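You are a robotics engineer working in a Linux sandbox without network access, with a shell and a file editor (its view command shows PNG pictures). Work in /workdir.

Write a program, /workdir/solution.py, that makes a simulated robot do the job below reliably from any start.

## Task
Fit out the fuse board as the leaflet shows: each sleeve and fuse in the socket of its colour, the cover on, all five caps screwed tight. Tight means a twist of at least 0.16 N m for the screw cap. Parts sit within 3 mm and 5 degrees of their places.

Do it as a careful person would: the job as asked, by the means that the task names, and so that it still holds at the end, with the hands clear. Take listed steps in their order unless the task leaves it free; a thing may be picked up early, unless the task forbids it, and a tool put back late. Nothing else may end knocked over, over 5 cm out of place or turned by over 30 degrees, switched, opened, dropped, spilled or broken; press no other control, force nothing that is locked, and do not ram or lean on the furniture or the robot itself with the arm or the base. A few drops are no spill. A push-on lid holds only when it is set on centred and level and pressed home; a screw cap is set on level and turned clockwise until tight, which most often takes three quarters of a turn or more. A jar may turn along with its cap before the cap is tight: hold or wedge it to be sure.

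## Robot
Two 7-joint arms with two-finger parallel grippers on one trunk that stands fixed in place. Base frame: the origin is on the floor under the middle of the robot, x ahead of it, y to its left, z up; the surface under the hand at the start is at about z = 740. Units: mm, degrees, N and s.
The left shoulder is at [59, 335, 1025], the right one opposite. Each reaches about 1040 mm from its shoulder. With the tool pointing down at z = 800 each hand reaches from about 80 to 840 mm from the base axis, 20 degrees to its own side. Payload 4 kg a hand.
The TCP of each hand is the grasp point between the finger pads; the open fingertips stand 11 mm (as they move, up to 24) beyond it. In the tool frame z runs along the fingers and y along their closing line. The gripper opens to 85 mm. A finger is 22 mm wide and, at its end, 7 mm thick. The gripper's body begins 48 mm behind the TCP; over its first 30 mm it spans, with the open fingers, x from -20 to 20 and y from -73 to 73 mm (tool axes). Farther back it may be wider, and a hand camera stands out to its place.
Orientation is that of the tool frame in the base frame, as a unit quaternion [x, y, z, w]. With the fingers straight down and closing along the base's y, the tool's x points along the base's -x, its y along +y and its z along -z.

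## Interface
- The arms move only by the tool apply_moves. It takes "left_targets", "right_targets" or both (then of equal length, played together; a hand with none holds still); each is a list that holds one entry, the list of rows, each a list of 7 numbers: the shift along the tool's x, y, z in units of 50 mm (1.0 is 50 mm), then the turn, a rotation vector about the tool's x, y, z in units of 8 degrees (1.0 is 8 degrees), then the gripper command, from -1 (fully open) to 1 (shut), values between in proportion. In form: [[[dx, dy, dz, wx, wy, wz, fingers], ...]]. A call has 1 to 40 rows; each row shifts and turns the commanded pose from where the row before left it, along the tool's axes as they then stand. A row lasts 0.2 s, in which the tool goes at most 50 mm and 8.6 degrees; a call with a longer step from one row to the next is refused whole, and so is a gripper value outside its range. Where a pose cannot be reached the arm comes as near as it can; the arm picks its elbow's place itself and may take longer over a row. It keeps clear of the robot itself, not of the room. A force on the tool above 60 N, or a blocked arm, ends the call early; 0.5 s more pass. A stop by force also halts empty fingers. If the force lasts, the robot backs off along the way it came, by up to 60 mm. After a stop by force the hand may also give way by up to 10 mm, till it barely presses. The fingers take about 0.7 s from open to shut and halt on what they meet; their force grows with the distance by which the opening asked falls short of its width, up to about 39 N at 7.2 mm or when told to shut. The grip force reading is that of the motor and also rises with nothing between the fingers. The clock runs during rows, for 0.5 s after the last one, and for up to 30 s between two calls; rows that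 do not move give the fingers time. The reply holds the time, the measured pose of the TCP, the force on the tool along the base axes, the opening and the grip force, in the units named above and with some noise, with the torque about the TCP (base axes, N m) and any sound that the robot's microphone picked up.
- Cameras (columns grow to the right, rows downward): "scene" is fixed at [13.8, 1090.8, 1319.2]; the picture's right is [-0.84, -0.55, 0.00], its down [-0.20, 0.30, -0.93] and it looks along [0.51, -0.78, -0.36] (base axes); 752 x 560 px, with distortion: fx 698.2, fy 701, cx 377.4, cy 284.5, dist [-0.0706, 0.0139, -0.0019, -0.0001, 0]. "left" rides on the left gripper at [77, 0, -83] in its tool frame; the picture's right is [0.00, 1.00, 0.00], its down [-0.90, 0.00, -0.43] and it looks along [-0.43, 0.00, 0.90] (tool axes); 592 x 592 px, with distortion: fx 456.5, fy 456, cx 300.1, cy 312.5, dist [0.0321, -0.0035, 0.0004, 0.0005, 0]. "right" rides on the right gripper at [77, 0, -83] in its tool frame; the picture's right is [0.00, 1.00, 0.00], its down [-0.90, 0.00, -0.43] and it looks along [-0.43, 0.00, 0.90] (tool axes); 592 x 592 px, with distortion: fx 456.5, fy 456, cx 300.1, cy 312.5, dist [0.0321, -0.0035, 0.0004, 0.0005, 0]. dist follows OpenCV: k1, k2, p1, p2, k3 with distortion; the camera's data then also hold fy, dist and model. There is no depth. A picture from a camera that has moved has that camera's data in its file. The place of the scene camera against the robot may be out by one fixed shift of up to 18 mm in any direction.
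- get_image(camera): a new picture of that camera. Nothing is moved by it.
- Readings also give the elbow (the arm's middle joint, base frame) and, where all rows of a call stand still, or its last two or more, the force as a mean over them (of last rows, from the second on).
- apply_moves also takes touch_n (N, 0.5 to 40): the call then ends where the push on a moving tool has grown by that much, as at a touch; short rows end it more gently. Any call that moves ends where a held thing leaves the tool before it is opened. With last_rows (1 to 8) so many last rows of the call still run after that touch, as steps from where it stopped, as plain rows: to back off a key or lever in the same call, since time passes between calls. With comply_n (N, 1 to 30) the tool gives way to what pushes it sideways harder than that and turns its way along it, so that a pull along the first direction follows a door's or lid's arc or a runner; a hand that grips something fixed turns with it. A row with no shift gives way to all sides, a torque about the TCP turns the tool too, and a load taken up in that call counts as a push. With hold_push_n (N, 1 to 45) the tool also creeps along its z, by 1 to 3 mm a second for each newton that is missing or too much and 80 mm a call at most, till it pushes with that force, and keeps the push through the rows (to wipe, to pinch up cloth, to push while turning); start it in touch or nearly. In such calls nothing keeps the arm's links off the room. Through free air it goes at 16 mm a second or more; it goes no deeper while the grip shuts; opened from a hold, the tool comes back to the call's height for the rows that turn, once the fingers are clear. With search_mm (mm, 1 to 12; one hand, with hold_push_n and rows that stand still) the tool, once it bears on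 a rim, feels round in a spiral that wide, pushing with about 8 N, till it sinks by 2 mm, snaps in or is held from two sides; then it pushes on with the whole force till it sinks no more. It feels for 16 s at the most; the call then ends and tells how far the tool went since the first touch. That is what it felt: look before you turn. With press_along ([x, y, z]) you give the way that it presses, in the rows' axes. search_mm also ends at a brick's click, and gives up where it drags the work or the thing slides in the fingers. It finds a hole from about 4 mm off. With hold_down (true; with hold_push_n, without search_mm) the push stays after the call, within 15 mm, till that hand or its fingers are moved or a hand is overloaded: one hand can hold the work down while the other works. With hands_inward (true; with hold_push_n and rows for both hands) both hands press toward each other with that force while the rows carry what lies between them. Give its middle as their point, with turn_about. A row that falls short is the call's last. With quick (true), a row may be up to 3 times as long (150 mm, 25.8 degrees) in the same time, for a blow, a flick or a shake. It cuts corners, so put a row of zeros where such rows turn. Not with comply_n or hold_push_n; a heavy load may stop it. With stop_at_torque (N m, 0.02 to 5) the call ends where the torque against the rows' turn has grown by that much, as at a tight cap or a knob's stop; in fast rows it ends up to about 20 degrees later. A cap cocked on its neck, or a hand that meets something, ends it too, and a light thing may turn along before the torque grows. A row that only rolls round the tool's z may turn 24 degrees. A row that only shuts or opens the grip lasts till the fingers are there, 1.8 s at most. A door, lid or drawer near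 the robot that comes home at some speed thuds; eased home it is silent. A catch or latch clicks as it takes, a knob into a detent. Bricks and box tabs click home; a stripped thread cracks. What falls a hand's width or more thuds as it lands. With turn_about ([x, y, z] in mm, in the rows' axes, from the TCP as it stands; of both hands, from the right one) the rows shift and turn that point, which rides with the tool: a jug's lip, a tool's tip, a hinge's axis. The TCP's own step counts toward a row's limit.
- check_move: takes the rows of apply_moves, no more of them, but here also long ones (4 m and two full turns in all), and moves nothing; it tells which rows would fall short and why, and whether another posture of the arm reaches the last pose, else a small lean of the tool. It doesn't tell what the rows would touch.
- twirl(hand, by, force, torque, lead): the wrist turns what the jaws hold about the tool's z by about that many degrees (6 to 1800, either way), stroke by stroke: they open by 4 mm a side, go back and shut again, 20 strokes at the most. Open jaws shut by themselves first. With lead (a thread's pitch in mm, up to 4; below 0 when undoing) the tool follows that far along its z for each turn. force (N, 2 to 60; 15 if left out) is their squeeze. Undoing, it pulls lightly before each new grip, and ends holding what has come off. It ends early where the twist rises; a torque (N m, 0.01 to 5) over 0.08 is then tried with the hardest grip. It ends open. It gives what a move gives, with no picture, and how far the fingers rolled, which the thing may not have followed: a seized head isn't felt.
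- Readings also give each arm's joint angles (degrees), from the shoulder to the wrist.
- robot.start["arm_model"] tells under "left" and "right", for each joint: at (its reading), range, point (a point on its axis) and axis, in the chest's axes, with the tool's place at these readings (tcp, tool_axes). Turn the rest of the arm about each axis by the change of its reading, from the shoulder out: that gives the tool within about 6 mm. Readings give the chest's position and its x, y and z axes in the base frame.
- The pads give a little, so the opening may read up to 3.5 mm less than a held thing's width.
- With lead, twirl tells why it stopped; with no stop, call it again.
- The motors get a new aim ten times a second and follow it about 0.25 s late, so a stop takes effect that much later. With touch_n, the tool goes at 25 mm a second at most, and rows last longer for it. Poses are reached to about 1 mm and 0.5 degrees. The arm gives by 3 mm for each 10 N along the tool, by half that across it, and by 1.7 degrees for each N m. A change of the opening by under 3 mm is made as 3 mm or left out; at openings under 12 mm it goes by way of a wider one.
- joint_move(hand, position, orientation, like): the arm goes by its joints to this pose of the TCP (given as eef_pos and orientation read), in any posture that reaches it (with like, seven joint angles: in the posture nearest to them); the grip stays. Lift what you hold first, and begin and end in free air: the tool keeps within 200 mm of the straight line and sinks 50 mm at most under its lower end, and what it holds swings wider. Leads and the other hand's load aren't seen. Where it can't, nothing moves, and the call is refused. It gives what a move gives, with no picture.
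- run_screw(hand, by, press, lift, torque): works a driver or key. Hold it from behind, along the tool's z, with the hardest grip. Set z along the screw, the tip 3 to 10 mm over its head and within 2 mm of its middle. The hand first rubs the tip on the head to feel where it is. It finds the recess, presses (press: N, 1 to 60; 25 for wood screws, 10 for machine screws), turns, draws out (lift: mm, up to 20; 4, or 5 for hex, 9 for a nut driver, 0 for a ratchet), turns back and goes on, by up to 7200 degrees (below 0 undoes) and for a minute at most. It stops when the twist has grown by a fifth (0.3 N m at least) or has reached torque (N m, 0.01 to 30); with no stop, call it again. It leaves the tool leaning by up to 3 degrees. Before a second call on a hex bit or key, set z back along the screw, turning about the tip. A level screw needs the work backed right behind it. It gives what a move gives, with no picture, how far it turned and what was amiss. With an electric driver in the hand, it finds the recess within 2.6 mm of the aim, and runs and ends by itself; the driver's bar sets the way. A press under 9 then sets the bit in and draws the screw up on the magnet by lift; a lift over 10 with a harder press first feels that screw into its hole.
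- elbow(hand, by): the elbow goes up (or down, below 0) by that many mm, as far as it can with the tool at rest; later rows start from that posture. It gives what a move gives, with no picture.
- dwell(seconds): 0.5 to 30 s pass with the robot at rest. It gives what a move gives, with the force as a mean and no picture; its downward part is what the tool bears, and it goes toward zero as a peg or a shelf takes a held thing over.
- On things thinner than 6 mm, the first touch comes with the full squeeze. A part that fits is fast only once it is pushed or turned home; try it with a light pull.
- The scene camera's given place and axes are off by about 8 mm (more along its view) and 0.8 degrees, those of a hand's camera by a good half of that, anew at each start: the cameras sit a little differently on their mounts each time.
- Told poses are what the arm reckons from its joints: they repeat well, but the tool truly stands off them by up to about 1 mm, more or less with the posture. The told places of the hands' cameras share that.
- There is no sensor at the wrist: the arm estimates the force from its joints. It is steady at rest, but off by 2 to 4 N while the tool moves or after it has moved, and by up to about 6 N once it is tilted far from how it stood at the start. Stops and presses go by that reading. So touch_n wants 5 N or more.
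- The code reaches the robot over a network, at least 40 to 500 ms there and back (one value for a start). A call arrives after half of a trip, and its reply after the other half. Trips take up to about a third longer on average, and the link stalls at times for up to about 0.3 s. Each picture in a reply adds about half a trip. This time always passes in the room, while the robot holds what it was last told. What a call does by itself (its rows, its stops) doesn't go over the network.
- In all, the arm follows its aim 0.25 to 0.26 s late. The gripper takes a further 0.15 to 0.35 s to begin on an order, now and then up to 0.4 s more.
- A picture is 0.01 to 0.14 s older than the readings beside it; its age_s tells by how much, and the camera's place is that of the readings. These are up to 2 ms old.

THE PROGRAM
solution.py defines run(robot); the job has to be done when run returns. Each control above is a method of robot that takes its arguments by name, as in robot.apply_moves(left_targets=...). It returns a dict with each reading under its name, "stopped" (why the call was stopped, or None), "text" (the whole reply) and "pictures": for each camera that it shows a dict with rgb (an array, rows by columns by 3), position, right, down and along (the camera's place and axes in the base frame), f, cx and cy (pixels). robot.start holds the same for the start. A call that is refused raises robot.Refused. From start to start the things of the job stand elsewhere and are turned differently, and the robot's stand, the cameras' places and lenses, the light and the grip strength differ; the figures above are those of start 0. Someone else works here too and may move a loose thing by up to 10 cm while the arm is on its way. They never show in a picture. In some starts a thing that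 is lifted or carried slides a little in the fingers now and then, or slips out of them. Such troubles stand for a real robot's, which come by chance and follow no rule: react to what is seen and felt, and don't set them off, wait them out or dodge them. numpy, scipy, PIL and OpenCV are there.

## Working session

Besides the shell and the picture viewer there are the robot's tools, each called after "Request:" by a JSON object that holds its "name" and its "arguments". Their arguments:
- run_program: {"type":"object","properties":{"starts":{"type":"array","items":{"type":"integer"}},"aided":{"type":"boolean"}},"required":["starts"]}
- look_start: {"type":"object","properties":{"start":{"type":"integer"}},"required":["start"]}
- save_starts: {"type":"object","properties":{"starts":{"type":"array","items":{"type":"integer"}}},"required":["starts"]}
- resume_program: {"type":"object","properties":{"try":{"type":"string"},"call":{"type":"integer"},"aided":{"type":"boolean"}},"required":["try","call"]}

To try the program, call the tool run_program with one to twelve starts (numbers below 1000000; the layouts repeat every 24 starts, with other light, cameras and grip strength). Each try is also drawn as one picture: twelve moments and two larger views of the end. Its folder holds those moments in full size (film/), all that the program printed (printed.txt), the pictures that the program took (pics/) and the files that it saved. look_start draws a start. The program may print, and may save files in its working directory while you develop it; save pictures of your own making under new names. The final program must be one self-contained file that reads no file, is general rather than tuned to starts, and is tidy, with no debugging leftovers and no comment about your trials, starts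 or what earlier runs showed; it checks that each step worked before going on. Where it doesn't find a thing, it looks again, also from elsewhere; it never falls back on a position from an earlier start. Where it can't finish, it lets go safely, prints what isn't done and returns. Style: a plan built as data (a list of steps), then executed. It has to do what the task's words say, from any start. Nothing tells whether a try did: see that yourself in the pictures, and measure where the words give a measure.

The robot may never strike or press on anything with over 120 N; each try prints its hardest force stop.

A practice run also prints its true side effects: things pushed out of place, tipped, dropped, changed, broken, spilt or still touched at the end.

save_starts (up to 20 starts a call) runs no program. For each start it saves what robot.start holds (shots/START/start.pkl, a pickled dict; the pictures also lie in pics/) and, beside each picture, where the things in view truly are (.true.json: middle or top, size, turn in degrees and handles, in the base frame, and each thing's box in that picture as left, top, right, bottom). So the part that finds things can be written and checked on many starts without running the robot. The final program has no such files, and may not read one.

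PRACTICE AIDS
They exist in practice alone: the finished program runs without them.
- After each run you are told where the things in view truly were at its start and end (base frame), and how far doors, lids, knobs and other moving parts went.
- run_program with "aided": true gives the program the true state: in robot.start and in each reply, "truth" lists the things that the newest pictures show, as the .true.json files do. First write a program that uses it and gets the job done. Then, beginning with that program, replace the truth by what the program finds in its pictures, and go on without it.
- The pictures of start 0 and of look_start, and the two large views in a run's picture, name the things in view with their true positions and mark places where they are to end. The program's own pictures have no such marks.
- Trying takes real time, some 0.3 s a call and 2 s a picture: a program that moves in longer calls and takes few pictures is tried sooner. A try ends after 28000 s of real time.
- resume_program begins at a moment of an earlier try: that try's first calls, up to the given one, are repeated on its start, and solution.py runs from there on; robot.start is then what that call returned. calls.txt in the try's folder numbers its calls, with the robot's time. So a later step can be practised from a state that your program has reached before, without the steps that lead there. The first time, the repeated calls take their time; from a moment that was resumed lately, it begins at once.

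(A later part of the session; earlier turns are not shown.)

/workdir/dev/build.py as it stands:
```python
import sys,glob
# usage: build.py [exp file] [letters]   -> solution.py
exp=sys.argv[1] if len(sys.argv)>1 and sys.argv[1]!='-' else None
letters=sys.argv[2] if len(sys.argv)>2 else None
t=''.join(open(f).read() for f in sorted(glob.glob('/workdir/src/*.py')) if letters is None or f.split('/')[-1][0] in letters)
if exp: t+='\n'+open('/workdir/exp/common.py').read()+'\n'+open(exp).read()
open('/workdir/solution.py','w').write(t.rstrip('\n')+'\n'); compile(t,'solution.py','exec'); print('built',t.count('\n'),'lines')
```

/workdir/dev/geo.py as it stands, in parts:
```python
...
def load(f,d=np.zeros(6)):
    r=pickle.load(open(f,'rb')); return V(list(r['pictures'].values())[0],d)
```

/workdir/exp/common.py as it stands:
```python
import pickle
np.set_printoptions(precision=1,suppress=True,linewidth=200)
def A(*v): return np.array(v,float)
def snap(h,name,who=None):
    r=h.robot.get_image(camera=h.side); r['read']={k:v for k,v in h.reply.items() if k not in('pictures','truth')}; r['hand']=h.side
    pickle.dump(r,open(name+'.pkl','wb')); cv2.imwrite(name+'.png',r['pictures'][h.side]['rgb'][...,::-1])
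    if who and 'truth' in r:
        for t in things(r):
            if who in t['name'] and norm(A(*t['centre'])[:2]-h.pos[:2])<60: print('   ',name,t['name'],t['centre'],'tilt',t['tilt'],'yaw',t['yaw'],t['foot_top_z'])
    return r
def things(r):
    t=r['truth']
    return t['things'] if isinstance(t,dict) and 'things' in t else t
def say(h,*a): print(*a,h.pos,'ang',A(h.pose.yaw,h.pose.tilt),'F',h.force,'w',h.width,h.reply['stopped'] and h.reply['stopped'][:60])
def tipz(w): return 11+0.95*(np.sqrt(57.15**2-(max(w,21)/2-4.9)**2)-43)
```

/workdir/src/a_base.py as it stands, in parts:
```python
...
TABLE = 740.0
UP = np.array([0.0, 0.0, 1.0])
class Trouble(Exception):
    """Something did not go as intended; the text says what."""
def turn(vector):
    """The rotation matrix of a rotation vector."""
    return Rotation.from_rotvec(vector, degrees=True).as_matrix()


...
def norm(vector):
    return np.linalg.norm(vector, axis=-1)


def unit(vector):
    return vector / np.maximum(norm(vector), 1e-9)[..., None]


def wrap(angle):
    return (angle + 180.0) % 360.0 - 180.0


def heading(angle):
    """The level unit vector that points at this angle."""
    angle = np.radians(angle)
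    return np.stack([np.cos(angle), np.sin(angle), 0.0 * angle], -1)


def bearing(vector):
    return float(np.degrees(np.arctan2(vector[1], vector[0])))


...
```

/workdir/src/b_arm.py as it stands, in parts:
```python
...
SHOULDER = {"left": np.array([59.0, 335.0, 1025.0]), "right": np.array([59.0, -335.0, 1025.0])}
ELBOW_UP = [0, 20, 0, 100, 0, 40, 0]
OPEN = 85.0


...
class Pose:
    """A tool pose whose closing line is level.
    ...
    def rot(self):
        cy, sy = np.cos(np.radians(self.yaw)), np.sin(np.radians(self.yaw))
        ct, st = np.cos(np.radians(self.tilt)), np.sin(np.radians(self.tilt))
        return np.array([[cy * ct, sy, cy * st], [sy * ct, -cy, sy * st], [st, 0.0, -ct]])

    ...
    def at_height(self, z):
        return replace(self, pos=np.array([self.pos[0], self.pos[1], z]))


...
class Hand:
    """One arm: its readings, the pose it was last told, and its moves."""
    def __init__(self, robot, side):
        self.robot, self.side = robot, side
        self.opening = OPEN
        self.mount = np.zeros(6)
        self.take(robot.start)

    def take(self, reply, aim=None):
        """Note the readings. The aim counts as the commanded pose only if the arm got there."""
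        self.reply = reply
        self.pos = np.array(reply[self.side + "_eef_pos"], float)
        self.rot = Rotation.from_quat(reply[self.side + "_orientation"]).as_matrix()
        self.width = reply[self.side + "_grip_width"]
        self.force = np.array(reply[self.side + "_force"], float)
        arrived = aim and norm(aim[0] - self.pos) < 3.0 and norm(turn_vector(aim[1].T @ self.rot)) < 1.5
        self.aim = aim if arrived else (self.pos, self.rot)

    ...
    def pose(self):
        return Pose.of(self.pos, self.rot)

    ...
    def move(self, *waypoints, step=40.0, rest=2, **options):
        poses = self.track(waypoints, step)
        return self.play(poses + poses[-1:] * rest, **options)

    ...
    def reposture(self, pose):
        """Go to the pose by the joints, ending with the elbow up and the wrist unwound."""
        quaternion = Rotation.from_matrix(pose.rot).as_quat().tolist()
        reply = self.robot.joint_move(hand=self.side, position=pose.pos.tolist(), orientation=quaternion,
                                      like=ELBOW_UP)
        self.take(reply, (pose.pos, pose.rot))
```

```bash
cd /workdir
python3 - <<'E'
import re
p='/workdir/src/b_arm.py'; t=open(p).read()
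t=t.replace('''        self.mount = np.zeros(6)
        self.take(robot.start)
''','''        self.mount = np.zeros(6)    # how the camera sits off its told place: shift and turn
        self.gains = np.ones(3)     # the camera's white balance
        self.bias = np.zeros(3)     # from the told TCP to the TCP that goes with the told camera
        self.take(robot.start)
''')
t=t.replace('''np.array(reply[self.side + "_eef_pos"], float)
''','''reply[self.side + "_eef_pos"] + self.bias
''')
t=t.replace('''        self.take(reply, (pose.pos, pose.rot))
''','''        self.take(reply, (pose.pos, pose.rot))

    def look(self):
        picture = self.robot.get_image(camera=self.side)["pictures"][self.side]
        change = picture["position"] - self.rot @ CAMERA_AT - self.pos
        self.bias, self.pos, self.aim = self.bias + change, self.pos + change, (self.aim[0] + change, self.aim[1])
        return View(picture, self)
''')
t=t.replace("position=pose.pos.tolist(), orientation=quaternion,\n                                      like=ELBOW_UP)","position=(pose.pos - self.bias).tolist(),\n                                      orientation=quaternion, like=ELBOW_UP)")
t=t.replace('''OPEN = 85.0
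''','''CAMERA_AT = np.array([77.0, 0.0, -83.0])
OPEN = 85.0


def fingertip(width):
    """How far the fingertips stand beyond the TCP at this opening."""
    return 11.0 + 0.95 * (np.sqrt(57.15 ** 2 - (max(width, 21.0) / 2 - 4.9) ** 2) - 43.0)


def finger_boxes(width):
    """The boxes (x, y and z ranges in the tool frame) that the two fingers fill."""
    inner, tip = width / 2, fingertip(width)
    one = [((-11, 11), (inner, inner + 7), (tip - 38, tip)),
           ((-8, 8), (inner + 7, inner + 14), (tip - 40, tip - 4)),
           ((-19, 19), (min(inner + 4, 20), inner + 22), (tip - 60, tip - 36)),
           ((-15, 15), (inner + 22, inner + 33), (tip - 70, tip - 41))]
    return one + [(x, (-y[1], -y[0]), z) for x, y, z in one]
''')
open(p,'w').write(t)
E
cat > src/c_view.py <<'E'
# ------------------------------------------------------------------------------ pictures

COLOURS = ("green", "red", "grey", "blue", "yellow")
TINTS = COLOURS + ("white", "brass", "paint", "black", "wood", "table")


def ramp(value, zero, one):
    return np.clip((value - zero) / (one - zero), 0.0, 1.0)


def tint_maps(rgb):
    """How well each pixel matches each of TINTS, from 0 to 1."""
    hue, _, value = cv2.split(cv2.cvtColor(rgb, cv2.COLOR_RGB2HSV))
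    vivid = (value - rgb.min(-1)) / (value + 8.0)

    def near(centre, spread):
        return ramp(np.abs(wrap(hue - centre)), spread + 8, spread)

    table = near(211, 14) * ramp(vivid, 0.07, 0.14) * ramp(vivid, 0.6, 0.5)
    level = value / (np.median(value[table > 0.5]) if table.mean() > 0.02 else 150.0)
    maps = {"green": near(135, 25) * ramp(vivid, 0.15, 0.3),
            "red": near(0, 14) * ramp(vivid, 0.25, 0.45),
            "grey": ramp(vivid, 0.2, 0.12) * ramp(level, 1.45, 1.2) * ramp(level, 0.12, 0.25),
            "blue": near(222, 12) * ramp(vivid, 0.42, 0.58),
            "yellow": near(54, 12) * ramp(vivid, 0.25, 0.45),
            "white": ramp(vivid, 0.3, 0.18) * ramp(level, 0.6, 1.05) * (1.0 - table),
            "brass": near(41, 14) * ramp(vivid, 0.3, 0.5),
            "black": np.maximum(ramp(level, 0.5, 0.35), 0.6 * ramp(vivid, 0.35, 0.25) * (1.0 - table)),
            "wood": near(31, 9) * ramp(vivid, 0.22, 0.32) * ramp(level, 0.4, 0.6),
            "table": table}
    maps["paint"] = np.max([maps[colour] for colour in COLOURS], 0)
    return np.stack([maps[tint] for tint in TINTS], -1).astype(np.float16)


class View:
    """One picture of a hand's camera, with the place it was taken from."""

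    def __init__(self, picture, hand):
        self.hand, self.raw = hand, picture["rgb"]
        self.size = np.array(self.raw.shape[1::-1])
        left, _, right = np.linalg.svd(np.array([picture["right"], picture["down"], picture["along"]]).T)
        self.told_pos, self.told_rot = np.array(picture["position"], float), left @ right
        self.focal = np.array([picture["f"], picture["fy"]])
        self.centre = np.array([picture["cx"], picture["cy"]])
        self.lens = picture["dist"]
        self.fingers = [hand.pos + np.array(list(itertools.product(*box))) @ hand.rot.T
                        for box in finger_boxes(hand.width)]
        self.develop()

    def place(self, mount):
        self.eye = self.told_pos + self.told_rot @ mount[:3]
        self.rot = self.told_rot @ turn(mount[3:])

    def develop(self):
        """Apply what is known of the camera by now."""
        self.place(self.hand.mount)
        self.rgb = (self.raw * self.hand.gains).astype(np.float32)
        self.tints = tint_maps(cv2.GaussianBlur(self.rgb, (0, 0), 0.7))
        self.slopes = {}
        self.unmask()

    def unmask(self, fingers=True):
        """Start the record of what hides what: for each pixel, the height up to which things are hidden."""
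        self.hidden = np.zeros(self.raw.shape[:2], np.float32)
        for corners in self.fingers if fingers else ():
            self.mask(corners, np.inf, grow=6)

    def mask(self, points, height, grow=0):
        ahead = points[(points - self.eye) @ self.rot[:, 2] > 12.0]
        if len(ahead) > 2:
            patch = np.zeros(self.hidden.shape, np.uint8)
            hull = cv2.convexHull(np.clip(self.project(ahead), -8000, 8000).round().astype(np.int32))
            cv2.fillConvexPoly(patch, hull, 1)
            cv2.polylines(patch, [hull], True, int(grow >= 0), 1 + 2 * abs(grow))
            np.maximum(self.hidden, height, out=self.hidden, where=patch > 0)

    def project(self, points):
        local = (points - self.eye) @ self.rot
        depth = np.maximum(local[..., 2], 1.0)
        x, y = local[..., 0] / depth, local[..., 1] / depth
        k1, k2, p1, p2 = self.lens[:4]
        r2 = np.minimum(x * x + y * y, 2.0)
        radial = 1.0 + r2 * (k1 + k2 * r2) + 2 * p1 * y + 2 * p2 * x
        return np.stack([x * radial + p2 * r2, y * radial + p1 * r2], -1) * self.focal + self.centre

    def pixels(self, points):
        """The rows and columns that show these points, and whether they are in sight."""
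        spots = np.rint(self.project(points)).astype(np.int32)
        inside = np.clip(spots, 3, self.size - 4)
        rows, columns = inside[..., 1], inside[..., 0]
        return rows, columns, (inside == spots).all(-1) & (self.hidden[rows, columns] < points[..., 2])

    def normals(self, points, tangents):
        along = unit(self.project(points + 0.3 * tangents) - self.project(points))
        return np.stack([-along[..., 1], along[..., 0]], -1)

    def scale(self, point):
        """Pixels per mm at this point."""
        return self.focal[0] / max((point - self.eye) @ self.rot[:, 2], 60.0)

    def slope(self, blur):
        """The colour gradient's tensor at this blur (pixels), in contrast across the edge."""
        blur = 2.0 ** (np.round(2 * np.log2(max(blur, 1.0))) / 2)
        if blur not in self.slopes:
            soft = cv2.GaussianBlur(self.rgb, (0, 0), blur)
            gain = 0.31 * np.hypot(blur, 1.0) / (soft.max(-1, keepdims=True) + 50.0)
            gx, gy = (cv2.Sobel(soft, -1, *order) * gain for order in ((1, 0), (0, 1)))
            self.slopes[blur] = np.stack([(gx * gx).mean(-1), (gx * gy).mean(-1), (gy * gy).mean(-1)], -1)
        return self.slopes[blur]

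    def edge_support(self, points, tangents, blur):
        """How clearly (0 to 1) an edge runs along each tangent, and whether its point is in sight."""
        rows, columns, seen = self.pixels(points)
        xx, xy, yy = np.moveaxis(self.slope(blur)[rows, columns], -1, 0)
        nx, ny = np.moveaxis(self.normals(points, tangents), -1, 0)
        across = np.abs(nx * nx * xx + 2 * nx * ny * xy + ny * ny * yy)
        contrast = np.maximum(np.sqrt(across) - 1.2 * np.sqrt(np.abs(xx + yy - across)), 0.0)
        return contrast ** 2 / (contrast ** 2 + 0.08 ** 2), seen

    def snap(self, points, tangents, reach, keys=None):
        """Find the edges nearest to these points: their pixels, their normals and which were found.

        A key weighs red, green and blue such that the sum rises outward across that edge.
        """
        spots, normals = self.project(points), self.normals(points, tangents)
        steps = np.arange(-reach - 1.0, reach + 1.1, 0.25)
        line = (spots[:, None] + steps[:, None] * normals[:, None]).astype(np.float32)
        colours = cv2.remap(self.rgb, line[..., 0], line[..., 1], cv2.INTER_LINEAR, borderMode=cv2.BORDER_REPLICATE)
        jumps, steps = colours[:, 8:] - colours[:, :-8], steps[4:-4]
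        strength = norm(jumps) / 1.7 if keys is None else (jumps * keys[:, None]).sum(-1)
        best = (strength * (1.0 - 0.5 * (steps / reach) ** 2)).argmax(1)
        peak = strength[np.arange(len(best)), best]
        weight = np.maximum(strength - 0.6 * peak[:, None], 0) * (np.abs(steps - steps[best, None]) < 1.6)
        offset = (weight * steps).sum(1) / (weight.sum(1) + 1e-6)
        found = self.pixels(points)[2] & (peak > 7.0) & (best > 0) & (best < len(steps) - 1)
        return spots + offset[:, None] * normals, normals, found

    def plan_view(self, grid, tint):
        """One tint at the points of a grid; NaN where they are out of sight."""
        rows, columns, seen = self.pixels(grid)
        return np.where(seen, self.tints[rows, columns, TINTS.index(tint)].astype(np.float32), np.nan)


def fit_edges(views, outline, guess, slack, reaches):
    """Adjust the values so that outline(values, view) lies on the edges in the views.

    outline gives points, tangents, which of them can be seen, and keys (see View.snap).
    slack tells how far each value is thought to be from the guess at most.
    """
    values = guess = np.array(guess, float)
    for reach in reaches:
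        marks = []
        for view in views:
            points, tangents, visible, keys = outline(values, view)
            spots, normals, found = view.snap(points, tangents, reach, keys)
            marks.append((view, spots, normals, found & (visible > 0)))

        def misses(trial):
            gaps = []
            for view, spots, normals, found in marks:
                points = outline(trial, view)[0]
                gaps.append(((view.project(points) - spots) * normals).sum(1)[found])
            return np.concatenate(gaps + [(trial - guess) / slack * 0.3])

        values = least_squares(misses, values, loss="cauchy", f_scale=max(reach / 4, 0.5), x_scale=slack,
                               diff_step=1e-6, max_nfev=15).x
    return values


E
cat > src/d_board.py <<'E'
# ----------------------------------------------------------------------------- the board

PITCH = 60.0                        # from socket to socket; COLOURS is their order from the left
PLATE, COLLAR, RIM = 10.2, 25.9, 35.9       # heights over the table: label, white collar, brass ring
PATCH_X, PATCH_SIZE = -40.75, np.array([12.4, 52.8])
RING = 16.04
AREA = np.array([[230.0, -720.0], [1080.0, 760.0]])


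def table_grid(height, step=1.0):
    x, y = np.meshgrid(*(np.arange(low, high, step) for low, high in AREA.T), indexing="ij")
    return np.stack([x, y, np.full_like(x, TABLE + height)], -1)


def blobs(mask, step):
    """The outlines, in mm, of the patches in a mask on table_grid."""
    outlines, _ = cv2.findContours(mask.astype(np.uint8), cv2.RETR_EXTERNAL, cv2.CHAIN_APPROX_NONE)
    return [(AREA[0] + outline[:, 0, ::-1] * step).astype(np.float32) for outline in outlines]


def rectangle(outline):
    """The middle, the direction of the long side, the length and the width of an outline."""
    middle, (first, second), angle = cv2.minAreaRect(outline)
    return np.array(middle), angle + (0 if first > second else 90), max(first, second), min(first, second)


@dataclass
class Board:
    """The middle socket's place on the table, and the direction from the labels to the sockets."""
    x: float
    y: float
    yaw: float

    def at(self, local):
        return np.asarray(local, float) @ turn(UP * self.yaw).T + [self.x, self.y, TABLE]

    @staticmethod
    def offset(colour):
        return (2 - COLOURS.index(colour)) * PITCH

    def socket(self, colour, height=0.0):
        return self.at([0.0, self.offset(colour), height])

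    def patch(self, colour):
        return self.at([PATCH_X, self.offset(colour), PLATE])


def board_marks():
    """Edges of the bare board in its own frame: points, outward directions, keys and facing.

    Facing is 1 for an edge that shows on its far side only, -1 on its near side, else 0.
    """
    keys = {"green": (1, 0, 0), "red": (0, 1, 0), "grey": (0, 1, 0), "blue": (1, 0, 0), "yellow": (0, 0, 1)}
    marks = []
    for colour in COLOURS:
        socket = np.array([0.0, Board.offset(colour), 0.0])
        for out in heading(np.arange(0.0, 360.0, 90.0)):
            along = np.cross(UP, out)
            half, length = np.abs(out[:2]) @ PATCH_SIZE / 2, np.abs(along[:2]) @ PATCH_SIZE
            for shift in np.linspace(-0.35, 0.35, int(length // 8) + 3) * length:
                marks.append((socket + [PATCH_X, 0, PLATE] + out * half + along * shift, out, keys[colour], 0))
        for out in heading(np.arange(0.0, 360.0, 30.0)):
            marks.append((socket + UP * RIM + out * RING, out, (-0.75, 0, 1), 1))
            marks.append((socket + UP * COLLAR + out * RING, out, (-0.75, 0, 1), -1))
    return [np.array(column, float) for column in zip(*marks)]


def label_patches(view):
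    """The coloured patches of the label that a view shows whole: colour, pixel and the board they imply."""
    grid, found = table_grid(PLATE, 1.5), []
    for colour in ("green", "red", "blue", "yellow"):
        for outline in blobs(view.plan_view(grid, colour) > 0.5, 1.5):
            middle, direction, length, width = rectangle(outline)
            if abs(length - PATCH_SIZE[1]) < 5.0 and abs(width - PATCH_SIZE[0]) < 4.0:
                yaw = direction % 180.0 - 90.0
                x, y = middle - Board(0.0, 0.0, yaw).patch(colour)[:2]
                found.append((colour, view.project(np.append(middle, TABLE + PLATE)), (x, y, yaw)))
    return found


def find_board(views):
    """The board's rough place, by the vote of its label's patches, or None."""
    votes = np.array([vote for view in views for _, _, vote in label_patches(view)]).reshape(-1, 3)
    agreeing = max((votes[norm(votes - vote) < 25.0] for vote in votes), key=len, default=[])
    return Board(*np.median(agreeing, 0)) if len(agreeing) >= 3 else None


def calibrate(hands, views, rough):
    """Find the board's exact place together with each camera's mount and white balance."""
    def unpack(values, view):
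        view.place(values[3:].reshape(-1, 6)[hands.index(view.hand)])
        return Board(*values[:3])

    def patch_misses(values):
        gaps = [(values - guess) / slack]
        for view, colour, pixel in patches:
            middle = unpack(values, view).patch(colour)
            gaps.append(view.project(middle) - pixel)
        return np.concatenate(gaps)

    def outline(values, view):
        board = unpack(values, view)
        points, outward = board.at(local), out @ turn(UP * board.yaw).T
        away = (unit(points - view.eye) * outward).sum(1)
        return points, np.cross(UP, outward), (facing == 0) | (facing * away > 0.03), keys

    local, out, keys, facing = board_marks()
    guess = np.concatenate([[rough.x, rough.y, rough.yaw]] + [hand.mount for hand in hands])
    slack = np.array([30.0, 30.0, 10.0] + [8.0, 8.0, 8.0, 1.0, 1.0, 1.0] * len(hands))
    patches = [(view, colour, pixel) for view in views for colour, pixel, vote in label_patches(view)
               if norm(vote - guess[:3]) < 30.0]
    values = least_squares(patch_misses, guess, loss="soft_l1", x_scale=slack).x
    values = fit_edges(views, outline, values, slack, (6, 4, 2, 2))
    board = Board(*values[:3])
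    for hand, mount in zip(hands, values[3:].reshape(-1, 6)):
        gaps, greys = [], []
        for view in (view for view in views if view.hand is hand):
            points, tangents, visible, _ = outline(values, view)
            spots, _, found = view.snap(points, tangents, 4, keys)
            gaps += norm(spots - view.project(points))[found & visible].tolist()
            rows, columns, seen = view.pixels(board.patch("grey") + np.mgrid[-3:4, -18:19, 0:1].reshape(3, -1).T)
            greys += view.raw[rows[seen], columns[seen]].tolist()
        if len(gaps) < 200 or np.median(gaps) > 0.6 or not greys:
            raise Trouble(f"the {hand.side} camera could not be matched to the board")
        grey = np.array(greys, float) + 1.0
        hand.mount, hand.gains = mount, np.median(grey.mean(1, keepdims=True) / grey, 0)
    for view in views:
        view.develop()
    return board


E
cat > exp/e6.py <<'E'
def keep(h,out):
    r=h.robot.get_image(camera=h.side); picture=r['pictures'][h.side]
    change = picture["position"] - h.rot @ CAMERA_AT - h.pos
    h.bias, h.pos, h.aim = h.bias + change, h.pos + change, (h.aim[0] + change, h.aim[1])
    out.append(dict(pic=picture,side=h.side,pos=h.pos,rot=h.rot,width=h.width,bias=h.bias,truth=things(r) if 'truth' in r else None))
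    return View(picture,h)
def run(robot):
    hands=[Hand(robot,'left'),Hand(robot,'right')]; out=[]; views=[]
    park=lambda h: Pose(A(300,500*np.sign(SHOULDER[h.side][1]),1040),0,25)
    for h in hands: h.reposture(park(h))
    for h in hands:
        s=np.sign(SHOULDER[h.side][1])
        for x,y in ((300,470),(510,470),(720,470),(720,160),(510,160),(300,160)):
            P=Pose(A(x,y*s,1040),0,25); h.move(P); views.append(keep(h,out))
            if norm(h.pos-P.pos)>3: say(h,'short',P)
        h.move(park(h))
    b=find_board(views); print(b)
    cal=[]
    for h in hands:
        m=b.at([-20,0,0]); d=(m-SHOULDER[h.side])*[1,1,0]; az=bearing(d); c=m-unit(d)*max(0,norm(d)-670)
        for P in (Pose(m-unit(d)*60+UP*140,az,45),Pose(c+UP*150+heading(az+90)*30,az+90,0),Pose(c+UP*120,az,0),Pose(c+UP*150+heading(az-90)*30,az-90,0)):
            h.move(P); cal.append(keep(h,out))
            if norm(h.pos-P.pos)>3: say(h,'short',P)
        h.move(h.pose.at_height(1000),park(h))
    pickle.dump(out,open('survey.pkl','wb'))
    b=calibrate(hands,views+cal,b); print(np.round([b.x,b.y,b.yaw],2),*[np.round(h.mount,2).tolist() for h in hands])
E
python3 dev/build.py exp/e6.py abcd
```

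```text
built 538 lines
```

Request:
{"name": "run_program", "arguments": {"starts": [0,1,2,3,4,6], "aided": true}}

```text
start 0: the program ran to its end; ended at 76 s after 46 calls; force stops 0; side effects: none; picture: runs/013_start0/film.png
truly, at the start (base frame, mm): fuse cover middle [759.0, -223.0, 752.0], turned -89.0 degrees; green gauge sleeve middle [481.0, -51.0, 749.0], turned 137.0 degrees; six amp fuse middle [771.0, 126.0, 765.0], turned 173.0 degrees; red gauge sleeve middle [574.0, 411.0, 749.0], turned -102.0 degrees; ten amp fuse middle [515.0, 66.0, 765.0], turned -32.0 degrees; grey gauge sleeve middle [681.0, 154.0, 749.0], turned 119.0 degrees; sixteen amp fuse middle [772.0, -35.0, 765.0], turned 137.0 degrees; blue gauge sleeve middle [690.0, 270.0, 749.0], turned -72.0 degrees; twenty amp fuse middle [443.0, 80.0, 765.0], turned -103.0 degrees; yellow gauge sleeve middle [898.0, 311.0, 749.0], turned 99.0 degrees; twenty-five amp fuse middle [618.0, 286.0, 765.0], turned -104.0 degrees; screw cap middle [567.0, -400.0, 757.0], turned -168.0 degrees; screw cap middle [450.0, -233.0, 757.0], turned 156.0 degrees; screw cap middle [636.0, -310.0, 757.0], turned -111.0 degrees; screw cap middle [575.0, -214.0, 757.0], turned -71.0 degrees; screw cap middle [757.0, -502.0, 757.0], turned -119.0 degrees
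truly, at the end (base frame, mm): fuse cover middle [759.0, -223.0, 752.0], turned -89.0 degrees; green gauge sleeve middle [481.0, -51.0, 749.0], turned 137.0 degrees; six amp fuse middle [771.0, 126.0, 765.0], turned 173.0 degrees; red gauge sleeve middle [574.0, 411.0, 749.0], turned -102.0 degrees; ten amp fuse middle [515.0, 66.0, 765.0], turned -32.0 degrees; grey gauge sleeve middle [681.0, 154.0, 749.0], turned 119.0 degrees; sixteen amp fuse middle [772.0, -35.0, 765.0], turned 137.0 degrees; blue gauge sleeve middle [690.0, 270.0, 749.0], turned -72.0 degrees; twenty amp fuse middle [443.0, 80.0, 765.0], turned -103.0 degrees; yellow gauge sleeve middle [898.0, 311.0, 749.0], turned 99.0 degrees; twenty-five amp fuse middle [618.0, 286.0, 765.0], turned -104.0 degrees; screw cap middle [567.0, -400.0, 757.0], turned -168.0 degrees; screw cap middle [450.0, -233.0, 757.0], turned 156.0 degrees; screw cap middle [636.0, -310.0, 757.0], turned -111.0 degrees; screw cap middle [575.0, -214.0, 757.0], turned -71.0 degrees; fuse holder middle [760.0, 285.0, 751.0], turned -90.0 degrees
Board(x=np.float64(650.25), y=np.float64(-33.75), yaw=np.float64(0.0))
short Pose(pos=array([638.2,  -3.2, 890. ]), yaw=57.15718208900622, tilt=0) [591.9  -2.  881.7] ang [-13.4  35.1] F [ 0.2 -0.8  0.8] w 85.1 None
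short Pose(pos=array([621.9, -28.4, 860. ]), yaw=-32.84281791099378, tilt=0) [598.3  -4.9 878.8] ang [-16.5  29. ] F [ 0.3 -0.3  0.5] w 85.1 None
short Pose(pos=array([605.6, -53.6, 890. ]), yaw=-122.84281791099377, tilt=0) [600.7 -24.5 883.4] ang [-62.   16.8] F [-1.6 -0.5 -0.7] w 85.1 None
short Pose(pos=array([616.3,  -7.2, 890. ]), yaw=117.80502594339067, tilt=0) [600.  -45.6 885.2] ang [73.1 26.7] F [ -5.9 -23.7  -5.9] w 85.1 None
short Pose(pos=array([630.2, -33.8, 860. ]), yaw=27.805025943390678, tilt=0) [600.1 -45.6 885.2] ang [73.1 26.8] F [ -5.8 -23.8  -5.9] w 85.1 None
short Pose(pos=array([644.2, -60.3, 890. ]), yaw=-62.194974056609325, tilt=0) [600.1 -45.6 885.2] ang [73.1 26.8] F [ -5.8 -23.7  -5.9] w 85.1 None
[648.7 -28.6   0.2] [-7.95, -2.56, 3.59, 0.17, -0.12, -0.24] [-5.29, 0.15, 5.9, -0.37, -0.06, -0.8]

start 1: the program ran to its end; ended at 86 s after 46 calls; force stops 0; side effects: none; picture: runs/013_start1/film.png
truly, at the start (base frame, mm): fuse cover middle [690.0, 50.0, 752.0], turned -90.0 degrees; green gauge sleeve middle [547.0, 597.0, 749.0], turned 26.0 degrees; six amp fuse middle [766.0, 355.0, 765.0], turned -60.0 degrees; red gauge sleeve middle [559.0, 454.0, 749.0], turned -174.0 degrees; ten amp fuse middle [635.0, 344.0, 765.0], turned -142.0 degrees; grey gauge sleeve middle [607.0, 293.0, 749.0], turned 36.0 degrees; sixteen amp fuse middle [733.0, 601.0, 765.0], turned -161.0 degrees; blue gauge sleeve middle [460.0, 384.0, 749.0], turned 78.0 degrees; twenty amp fuse middle [444.0, 299.0, 765.0], turned -38.0 degrees; yellow gauge sleeve middle [636.0, 460.0, 749.0], turned 73.0 degrees; twenty-five amp fuse middle [503.0, 399.0, 765.0], turned -125.0 degrees; screw cap middle [628.0, -180.0, 757.0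], turned 150.0 degrees; screw cap middle [824.0, -162.0, 757.0], turned 129.0 degrees; screw cap middle [421.0, -198.0, 757.0], turned -146.0 degrees; screw cap middle [485.0, -203.0, 757.0], turned -49.0 degrees; screw cap middle [785.0, -14.0, 757.0], turned 28.0 degrees
truly, at the end (base frame, mm): fuse cover middle [690.0, 50.0, 752.0], turned -90.0 degrees; green gauge sleeve middle [547.0, 597.0, 749.0], turned 26.0 degrees; six amp fuse middle [766.0, 355.0, 765.0], turned -60.0 degrees; red gauge sleeve middle [559.0, 454.0, 749.0], turned -174.0 degrees; ten amp fuse middle [635.0, 344.0, 765.0], turned -142.0 degrees; grey gauge sleeve middle [607.0, 293.0, 749.0], turned 36.0 degrees; sixteen amp fuse middle [733.0, 601.0, 765.0], turned -161.0 degrees; blue gauge sleeve middle [460.0, 384.0, 749.0], turned 78.0 degrees; twenty amp fuse middle [444.0, 299.0, 765.0], turned -38.0 degrees; yellow gauge sleeve middle [636.0, 460.0, 749.0], turned 73.0 degrees; twenty-five amp fuse middle [503.0, 399.0, 765.0], turned -125.0 degrees; screw cap middle [628.0, -180.0, 757.0], turned 150.0 degrees; screw cap middle [824.0, -162.0, 757.0], turned 129.0 degrees; screw cap middle [421.0, -198.0, 757.0], turned -146.0 degrees; screw cap middle [485.0, -203.0, 757.0], turned -49.0 degrees; screw cap middle [785.0, -14.0, 757.0], turned 28.0 degrees
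Board(x=np.float64(599.25), y=np.float64(73.5), yaw=np.float64(0.0))
short Pose(pos=array([565.8,  46.7, 890. ]), yaw=-116.68606742850564, tilt=0) [568.2  56.  883. ] ang [-92.9   0.3] F [ 0.7 -0.3  0.5] w 85.0 None
short Pose(pos=array([560.7,  97.1, 890. ]), yaw=128.13898262320905, tilt=0) [537.5  45.3 884.3] ang [64.9 37. ] F [ -9.9 -25.3   0.1] w 85.0 None
short Pose(pos=array([579.2,  73.5, 860. ]), yaw=38.138982623209046, tilt=0) [537.3  45.3 884.3] ang [65. 37.] F [ -9.8 -25.3   0.1] w 85.0 None
short Pose(pos=array([597.8,  49.9, 890. ]), yaw=-51.861017376790954, tilt=0) [537.2  46.  884.1] ang [64.1 37.1] F [-11.6 -26.4   0.6] w 85.0 None
[599.1  71.9   0.1] [1.23, -0.71, -4.66, -0.16, 0.0, -0.1] [-0.32, -4.07, 2.42, -0.39, -0.29, -0.33]

start 2: the program ran to its end; ended at 73 s after 46 calls; force stops 0; side effects: none; picture: runs/013_start2/film.png
truly, at the start (base frame, mm): fuse cover middle [387.0, -154.0, 752.0], turned 97.0 degrees; green gauge sleeve middle [656.0, 327.0, 749.0], turned 24.0 degrees; six amp fuse middle [604.0, 341.0, 765.0], turned 91.0 degrees; red gauge sleeve middle [787.0, 23.0, 749.0], turned -5.0 degrees; ten amp fuse middle [633.0, 180.0, 765.0], turned 3.0 degrees; grey gauge sleeve middle [553.0, 251.0, 749.0], turned -20.0 degrees; sixteen amp fuse middle [708.0, -136.0, 765.0], turned 50.0 degrees; blue gauge sleeve middle [569.0, 142.0, 749.0], turned 136.0 degrees; twenty amp fuse middle [808.0, 177.0, 765.0], turned -175.0 degrees; yellow gauge sleeve middle [590.0, 451.0, 749.0], turned -132.0 degrees; twenty-five amp fuse middle [794.0, 338.0, 750.0], turned 88.0 degrees; screw cap middle [763.0, -252.0, 757.0], turned 26.0 degrees; screw cap middle [725.0, -443.0, 757.0], turned -41.0 degrees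; screw cap middle [783.0, -339.0, 757.0], turned 141.0 degrees; screw cap middle [514.0, -333.0, 757.0], turned -44.0 degrees; screw cap middle [733.0, -76.0, 757.0], turned -72.0 degrees
truly, at the end (base frame, mm): fuse cover middle [387.0, -154.0, 752.0], turned 97.0 degrees; green gauge sleeve middle [656.0, 327.0, 749.0], turned 24.0 degrees; six amp fuse middle [604.0, 341.0, 765.0], turned 91.0 degrees; red gauge sleeve middle [787.0, 23.0, 749.0], turned -5.0 degrees; ten amp fuse middle [633.0, 180.0, 765.0], turned 3.0 degrees; grey gauge sleeve middle [553.0, 251.0, 749.0], turned -20.0 degrees; sixteen amp fuse middle [708.0, -136.0, 765.0], turned 50.0 degrees; blue gauge sleeve middle [569.0, 142.0, 749.0], turned 136.0 degrees; twenty amp fuse middle [808.0, 177.0, 765.0], turned -175.0 degrees; yellow gauge sleeve middle [590.0, 451.0, 749.0], turned -132.0 degrees; twenty-five amp fuse middle [794.0, 338.0, 750.0], turned 88.0 degrees; screw cap middle [763.0, -252.0, 757.0], turned 26.0 degrees; screw cap middle [725.0, -443.0, 757.0], turned -41.0 degrees; screw cap middle [783.0, -339.0, 757.0], turned 141.0 degrees; screw cap middle [514.0, -333.0, 757.0], turned -44.0 degrees; screw cap middle [733.0, -76.0, 757.0], turned -72.0 degrees
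Board(x=np.float64(601.5), y=np.float64(-79.875), yaw=np.float64(0.0))
short Pose(pos=array([600.2, -56.4, 890. ]), yaw=51.54975227092077, tilt=0) [543.5 -43.4 881.4] ang [-28.4  39.8] F [ 0.9 -2.9  0.5] w 85.3 None
short Pose(pos=array([581.5, -79.9, 860. ]), yaw=-38.45024772907923, tilt=0) [546.  -43.4 881. ] ang [-28.6  38.1] F [-1.  -1.6  0.7] w 85.3 None
short Pose(pos=array([ 562.8, -103.4,  890. ]), yaw=-128.45024772907922, tilt=0) [552.8 -67.8 884.2] ang [-71.7  21.8] F [ 1.1 -1.2 -0.6] w 85.3 None
short Pose(pos=array([568.3, -52.9, 890. ]), yaw=116.02521652271669, tilt=0) [553.8 -87.9 889.7] ang [83.2 23.5] F [-13.2 -30.6  -3.1] w 85.3 None
short Pose(pos=array([581.5, -79.9, 860. ]), yaw=26.025216522716693, tilt=0) [553.5 -88.  889.6] ang [83.2 23.5] F [-13.4 -30.6  -3.5] w 85.3 None
short Pose(pos=array([ 594.7, -106.8,  890. ]), yaw=-63.97478347728331, tilt=0) [554.5 -88.3 889.6] ang [82.8 23.3] F [-13.7 -30.9  -1.8] w 85.3 None
[598.5 -80.7  -0.1] [1.94, 4.74, -3.21, 0.1, -0.33, 0.3] [-0.62, 0.31, -7.1, -0.2, 0.33, -0.43]

start 3: the program ran to its end; ended at 77 s after 46 calls; force stops 0; side effects: none; picture: runs/013_start3/film.png
truly, at the start (base frame, mm): fuse cover middle [707.0, -92.0, 752.0], turned -91.0 degrees; green gauge sleeve middle [777.0, 158.0, 749.0], turned -48.0 degrees; six amp fuse middle [463.0, 129.0, 765.0], turned -124.0 degrees; red gauge sleeve middle [430.0, -37.0, 749.0], turned 132.0 degrees; ten amp fuse middle [382.0, 75.0, 765.0], turned -114.0 degrees; grey gauge sleeve middle [846.0, 279.0, 749.0], turned 116.0 degrees; sixteen amp fuse middle [512.0, 378.0, 765.0], turned -165.0 degrees; blue gauge sleeve middle [408.0, 254.0, 749.0], turned 147.0 degrees; twenty amp fuse middle [832.0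, 230.0, 765.0], turned 90.0 degrees; yellow gauge sleeve middle [704.0, 456.0, 749.0], turned 157.0 degrees; twenty-five amp fuse middle [603.0, 168.0, 765.0], turned 32.0 degrees; screw cap middle [862.0, -488.0, 757.0], turned -105.0 degrees; screw cap middle [607.0, -355.0, 757.0], turned -151.0 degrees; screw cap middle [839.0, -415.0, 757.0], turned -51.0 degrees; screw cap middle [431.0, -222.0, 757.0], turned 97.0 degrees; screw cap middle [697.0, -511.0, 757.0], turned -149.0 degrees
truly, at the end (base frame, mm): fuse cover middle [707.0, -92.0, 752.0], turned -91.0 degrees; green gauge sleeve middle [777.0, 158.0, 749.0], turned -48.0 degrees; six amp fuse middle [463.0, 129.0, 765.0], turned -124.0 degrees; red gauge sleeve middle [430.0, -37.0, 749.0], turned 132.0 degrees; ten amp fuse middle [382.0, 75.0, 765.0], turned -114.0 degrees; grey gauge sleeve middle [846.0, 279.0, 749.0], turned 116.0 degrees; sixteen amp fuse middle [512.0, 378.0, 765.0], turned -165.0 degrees; blue gauge sleeve middle [408.0, 254.0, 749.0], turned 147.0 degrees; twenty amp fuse middle [832.0, 230.0, 765.0], turned 90.0 degrees; yellow gauge sleeve middle [704.0, 456.0, 749.0], turned 157.0 degrees; twenty-five amp fuse middle [603.0, 168.0, 765.0], turned 32.0 degrees; screw cap middle [862.0, -488.0, 757.0], turned -105.0 degrees; screw cap middle [607.0, -355.0, 757.0], turned -151.0 degrees; screw cap middle [839.0, -415.0, 757.0], turned -51.0 degrees; screw cap middle [431.0, -222.0, 757.0], turned 97.0 degrees; screw cap middle [697.0, -511.0, 757.0], turned -149.0 degrees
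Board(x=np.float64(595.5), y=np.float64(-80.25), yaw=np.float64(0.0))
short Pose(pos=array([594.3, -56.9, 890. ]), yaw=51.20179641237406, tilt=0) [534.7 -43.9 881.5] ang [-29.7  40.4] F [ 2.2 -0.4 -1.6] w 85.3 None
short Pose(pos=array([575.5, -80.2, 860. ]), yaw=-38.79820358762594, tilt=0) [537.6 -44.8 880. ] ang [-30.2  38.5] F [ 1.6  0.1 -1.4] w 85.3 None
short Pose(pos=array([ 556.7, -103.6,  890. ]), yaw=-128.79820358762595, tilt=0) [548.  -67.5 884.6] ang [-72.   22.3] F [ 0.5 -0.7 -1.2] w 85.3 None
short Pose(pos=array([562.2, -53.3, 890. ]), yaw=116.25360368622908, tilt=0) [548.1 -88.3 890.7] ang [82.  24.5] F [ -9.6 -31.3  -5.8] w 85.3 None
short Pose(pos=array([575.5, -80.2, 860. ]), yaw=26.253603686229088, tilt=0) [547.9 -88.1 890.5] ang [82.  24.6] F [ -9.7 -31.2  -5.7] w 85.3 None
short Pose(pos=array([ 588.8, -107.2,  890. ]), yaw=-63.746396313770916, tilt=0) [547.6 -88.8 890.9] ang [81.3 24.3] F [ -9.3 -31.9  -7. ] w 85.3 None
[598.4 -78.5   0.1] [-0.12, 2.9, 2.44, -0.05, 0.01, -0.4] [-2.42, -2.81, 4.87, 0.3, 0.03, 0.21]

start 4: the program ran to its end; ended at 68 s after 46 calls; force stops 0; side effects: none; picture: runs/013_start4/film.png
truly, at the start (base frame, mm): fuse cover middle [748.0, 31.0, 752.0], turned -93.0 degrees; green gauge sleeve middle [768.0, 311.0, 749.0], turned -137.0 degrees; six amp fuse middle [652.0, -33.0, 765.0], turned 40.0 degrees; red gauge sleeve middle [478.0, 287.0, 749.0], turned -109.0 degrees; ten amp fuse middle [579.0, 315.0, 765.0], turned -97.0 degrees; grey gauge sleeve middle [613.0, 381.0, 749.0], turned 71.0 degrees; sixteen amp fuse middle [610.0, 464.0, 765.0], turned 43.0 degrees; blue gauge sleeve middle [613.0, 247.0, 749.0], turned 48.0 degrees; twenty amp fuse middle [468.0, 233.0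, 765.0], turned -15.0 degrees; yellow gauge sleeve middle [461.0, 343.0, 749.0], turned 168.0 degrees; twenty-five amp fuse middle [776.0, 465.0, 765.0], turned 93.0 degrees; screw cap middle [654.0, -266.0, 757.0], turned 104.0 degrees; screw cap middle [372.0, -149.0, 757.0], turned 12.0 degrees; screw cap middle [396.0, -298.0, 757.0], turned 104.0 degrees; screw cap middle [768.0, -201.0, 757.0], turned 148.0 degrees; screw cap middle [729.0, -367.0, 757.0], turned -147.0 degrees
truly, at the end (base frame, mm): fuse cover middle [748.0, 31.0, 752.0], turned -93.0 degrees; green gauge sleeve middle [768.0, 311.0, 749.0], turned -137.0 degrees; six amp fuse middle [652.0, -33.0, 765.0], turned 40.0 degrees; red gauge sleeve middle [478.0, 287.0, 749.0], turned -109.0 degrees; ten amp fuse middle [579.0, 315.0, 765.0], turned -97.0 degrees; grey gauge sleeve middle [613.0, 381.0, 749.0], turned 71.0 degrees; sixteen amp fuse middle [610.0, 464.0, 765.0], turned 43.0 degrees; blue gauge sleeve middle [613.0, 247.0, 749.0], turned 48.0 degrees; twenty amp fuse middle [468.0, 233.0, 765.0], turned -15.0 degrees; yellow gauge sleeve middle [461.0, 343.0, 749.0], turned 168.0 degrees; twenty-five amp fuse middle [776.0, 465.0, 765.0], turned 93.0 degrees; screw cap middle [654.0, -266.0, 757.0], turned 104.0 degrees; screw cap middle [372.0, -149.0, 757.0], turned 12.0 degrees; screw cap middle [396.0, -298.0, 757.0], turned 104.0 degrees; screw cap middle [768.0, -201.0, 757.0], turned 148.0 degrees; screw cap middle [729.0, -367.0, 757.0], turned -147.0 degrees
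Board(x=np.float64(597.75), y=np.float64(18.75), yaw=np.float64(0.0))
short Pose(pos=array([593.4,  44.4, 890. ]), yaw=58.63190452393377, tilt=0) [552.3  48.1 883.2] ang [ 3.4 27.7] F [-1.9  0.7  0.8] w 85.3 None
short Pose(pos=array([577.8,  18.8, 860. ]), yaw=-31.368095476066227, tilt=0) [569.6  29.1 868.9] ang [-20.3   8.8] F [-0.3  0.7 -0.9] w 85.3 None
short Pose(pos=array([562.1,  -6.9, 890. ]), yaw=-121.36809547606623, tilt=0) [569.5  23.  872.9] ang [-39.7   7.4] F [-0.5 -1.  -0.7] w 85.3 None
short Pose(pos=array([560.8,  43.5, 890. ]), yaw=124.2911607738001, tilt=0) [552.5  -4.6 889.7] ang [89.5 23.9] F [ -6.9 -44.2   1.9] w 85.3 None
short Pose(pos=array([577.8,  18.8, 860. ]), yaw=34.291160773800094, tilt=0) [552.2  -4.5 890. ] ang [89.7 23.7] F [ -6.5 -42.8   1.2] w 85.3 None
short Pose(pos=array([594.7,  -6. , 890. ]), yaw=-55.708839226199906, tilt=0) [551.8  -5.2 889.9] ang [88.8 23.3] F [ -7.4 -42.1   2.8] w 85.3 None
[598.3  20.6  -0.1] [-0.17, -3.51, -0.32, -0.36, -0.19, 0.02] [-3.83, -0.77, -5.33, 0.1, -0.31, -0.31]

start 6: the program ran to its end; ended at 75 s after 46 calls; force stops 0; side effects: none; picture: runs/013_start6/film.png
truly, at the start (base frame, mm): fuse cover middle [710.0, 22.0, 752.0], turned -91.0 degrees; green gauge sleeve middle [926.0, 284.0, 749.0], turned 77.0 degrees; six amp fuse middle [455.0, 132.0, 765.0], turned -129.0 degrees; red gauge sleeve middle [637.0, 437.0, 749.0], turned 28.0 degrees; ten amp fuse middle [766.0, 253.0, 765.0], turned 113.0 degrees; grey gauge sleeve middle [774.0, 4.0, 749.0], turned 159.0 degrees; sixteen amp fuse middle [549.0, 295.0, 765.0], turned -100.0 degrees; blue gauge sleeve middle [599.0, 301.0, 749.0], turned -66.0 degrees; twenty amp fuse middle [627.0, 371.0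, 765.0], turned -131.0 degrees; yellow gauge sleeve middle [769.0, 354.0, 749.0], turned 101.0 degrees; twenty-five amp fuse middle [645.0, 263.0, 765.0], turned 40.0 degrees; screw cap middle [442.0, -164.0, 757.0], turned 59.0 degrees; screw cap middle [701.0, -191.0, 757.0], turned 137.0 degrees; screw cap middle [574.0, -422.0, 757.0], turned 1.0 degrees; screw cap middle [479.0, -239.0, 757.0], turned 101.0 degrees; screw cap middle [601.0, -271.0, 757.0], turned -138.0 degrees
truly, at the end (base frame, mm): fuse cover middle [710.0, 22.0, 752.0], turned -91.0 degrees; green gauge sleeve middle [926.0, 284.0, 749.0], turned 77.0 degrees; six amp fuse middle [455.0, 132.0, 765.0], turned -129.0 degrees; ten amp fuse middle [766.0, 253.0, 765.0], turned 113.0 degrees; grey gauge sleeve middle [774.0, 4.0, 749.0], turned 159.0 degrees; sixteen amp fuse middle [549.0, 295.0, 765.0], turned -100.0 degrees; blue gauge sleeve middle [599.0, 301.0, 749.0], turned -66.0 degrees; twenty amp fuse middle [627.0, 371.0, 765.0], turned -131.0 degrees; yellow gauge sleeve middle [769.0, 354.0, 749.0], turned 101.0 degrees; twenty-five amp fuse middle [645.0, 263.0, 765.0], turned 40.0 degrees; screw cap middle [442.0, -164.0, 757.0], turned 59.0 degrees; screw cap middle [701.0, -191.0, 757.0], turned 137.0 degrees; screw cap middle [574.0, -422.0, 757.0], turned 1.0 degrees; screw cap middle [479.0, -239.0, 757.0], turned 101.0 degrees; screw cap middle [601.0, -271.0, 757.0], turned -138.0 degrees; fuse holder middle [710.0, 335.0, 751.0], turned -90.0 degrees
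short Pose(pos=array([ 300., -470., 1040.]), yaw=0, tilt=25) [ 299.4 -471.  1035.8] ang [-0.1 25.1] F [ 0.5 -0.2  1. ] w 85.2 None
Board(x=np.float64(601.5), y=np.float64(21.0), yaw=np.float64(0.0))
short Pose(pos=array([597. ,  46.7, 890. ]), yaw=58.99594541611509, tilt=0) [557.7  50.2 883.2] ang [ 5.4 26.8] F [-1.  -0.6  1.9] w 85.2 None
short Pose(pos=array([581.5,  21. , 860. ]), yaw=-31.004054583884905, tilt=0) [574.5  30.7 868.1] ang [-20.1   7.8] F [-1.6 -0.9  1. ] w 85.2 None
short Pose(pos=array([566. ,  -4.7, 890. ]), yaw=-121.00405458388491, tilt=0) [573.   24.7 871.6] ang [-39.5   6.5] F [-1.4 -0.9  2. ] w 85.2 None
short Pose(pos=array([564.6,  45.8, 890. ]), yaw=124.26815842798945, tilt=0) [557.6  -2.5 890.9] ang [90.2 23.6] F [ -5.8 -46.2   4.4] w 85.2 None
short Pose(pos=array([581.5,  21. , 860. ]), yaw=34.268158427989455, tilt=0) [557.7  -2.7 891. ] ang [90.2 23.6] F [ -5.8 -46.2   4. ] w 85.2 None
short Pose(pos=array([598.4,  -3.8, 890. ]), yaw=-55.731841572010545, tilt=0) [557.5  -2.4 890.9] ang [89.9 23.7] F [ -7.3 -48.3   4.9] w 85.2 None
[597.8  18.9  -0. ] [1.22, 0.0, -2.83, -0.66, 0.11, -0.05] [2.25, -6.14, -15.4, 0.22, 0.36, -0.48]
```

```bash
cd /workdir && ls runs/013_start4/film; sed -n 28,50p runs/013_start4/calls.txt | tr '\n' ';'; python3 - <<'E'
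import pickle,numpy as np
np.set_printoptions(precision=2,suppress=True,linewidth=200)
s=pickle.load(open('shots/0/start.pkl','rb'))
for h in ('left','right'):
    m=s['arm_model'][h]
    print(h,type(m), [k for k in m] if isinstance(m,dict) else len(m))
    for j in m['joints']: print(j)
    print(m['tcp'],m['tool_axes'])
E
```

```text
00_0s.png
01_7s.png
02_13s.png
03_18s.png
04_24s.png
05_29s.png
06_40s.png
07_45s.png
08_51s.png
09_57s.png
10_64s.png
11_68s.png
28 45.4 s apply_moves;29 51.2 s apply_moves;30 51.3 s get_image;31 53.4 s apply_moves;32 53.5 s get_image;33 55.2 s apply_moves;34 55.3 s get_image;35 56.6 s apply_moves;36 56.6 s get_image;37 57.5 s apply_moves;38 61.3 s apply_moves;39 61.4 s get_image;40 64.4 s apply_moves;41 64.5 s get_image;42 65.5 s apply_moves;43 65.5 s get_image;44 66.4 s apply_moves;45 66.5 s get_image;46 67.5 s apply_moves;left <class 'dict'> ['at', 'range', 'point', 'axis', 'slides', 'tcp', 'tool_axes']Traceback (most recent call last):
  File "<stdin>", line 7, in <module>
KeyError: 'joints'
```

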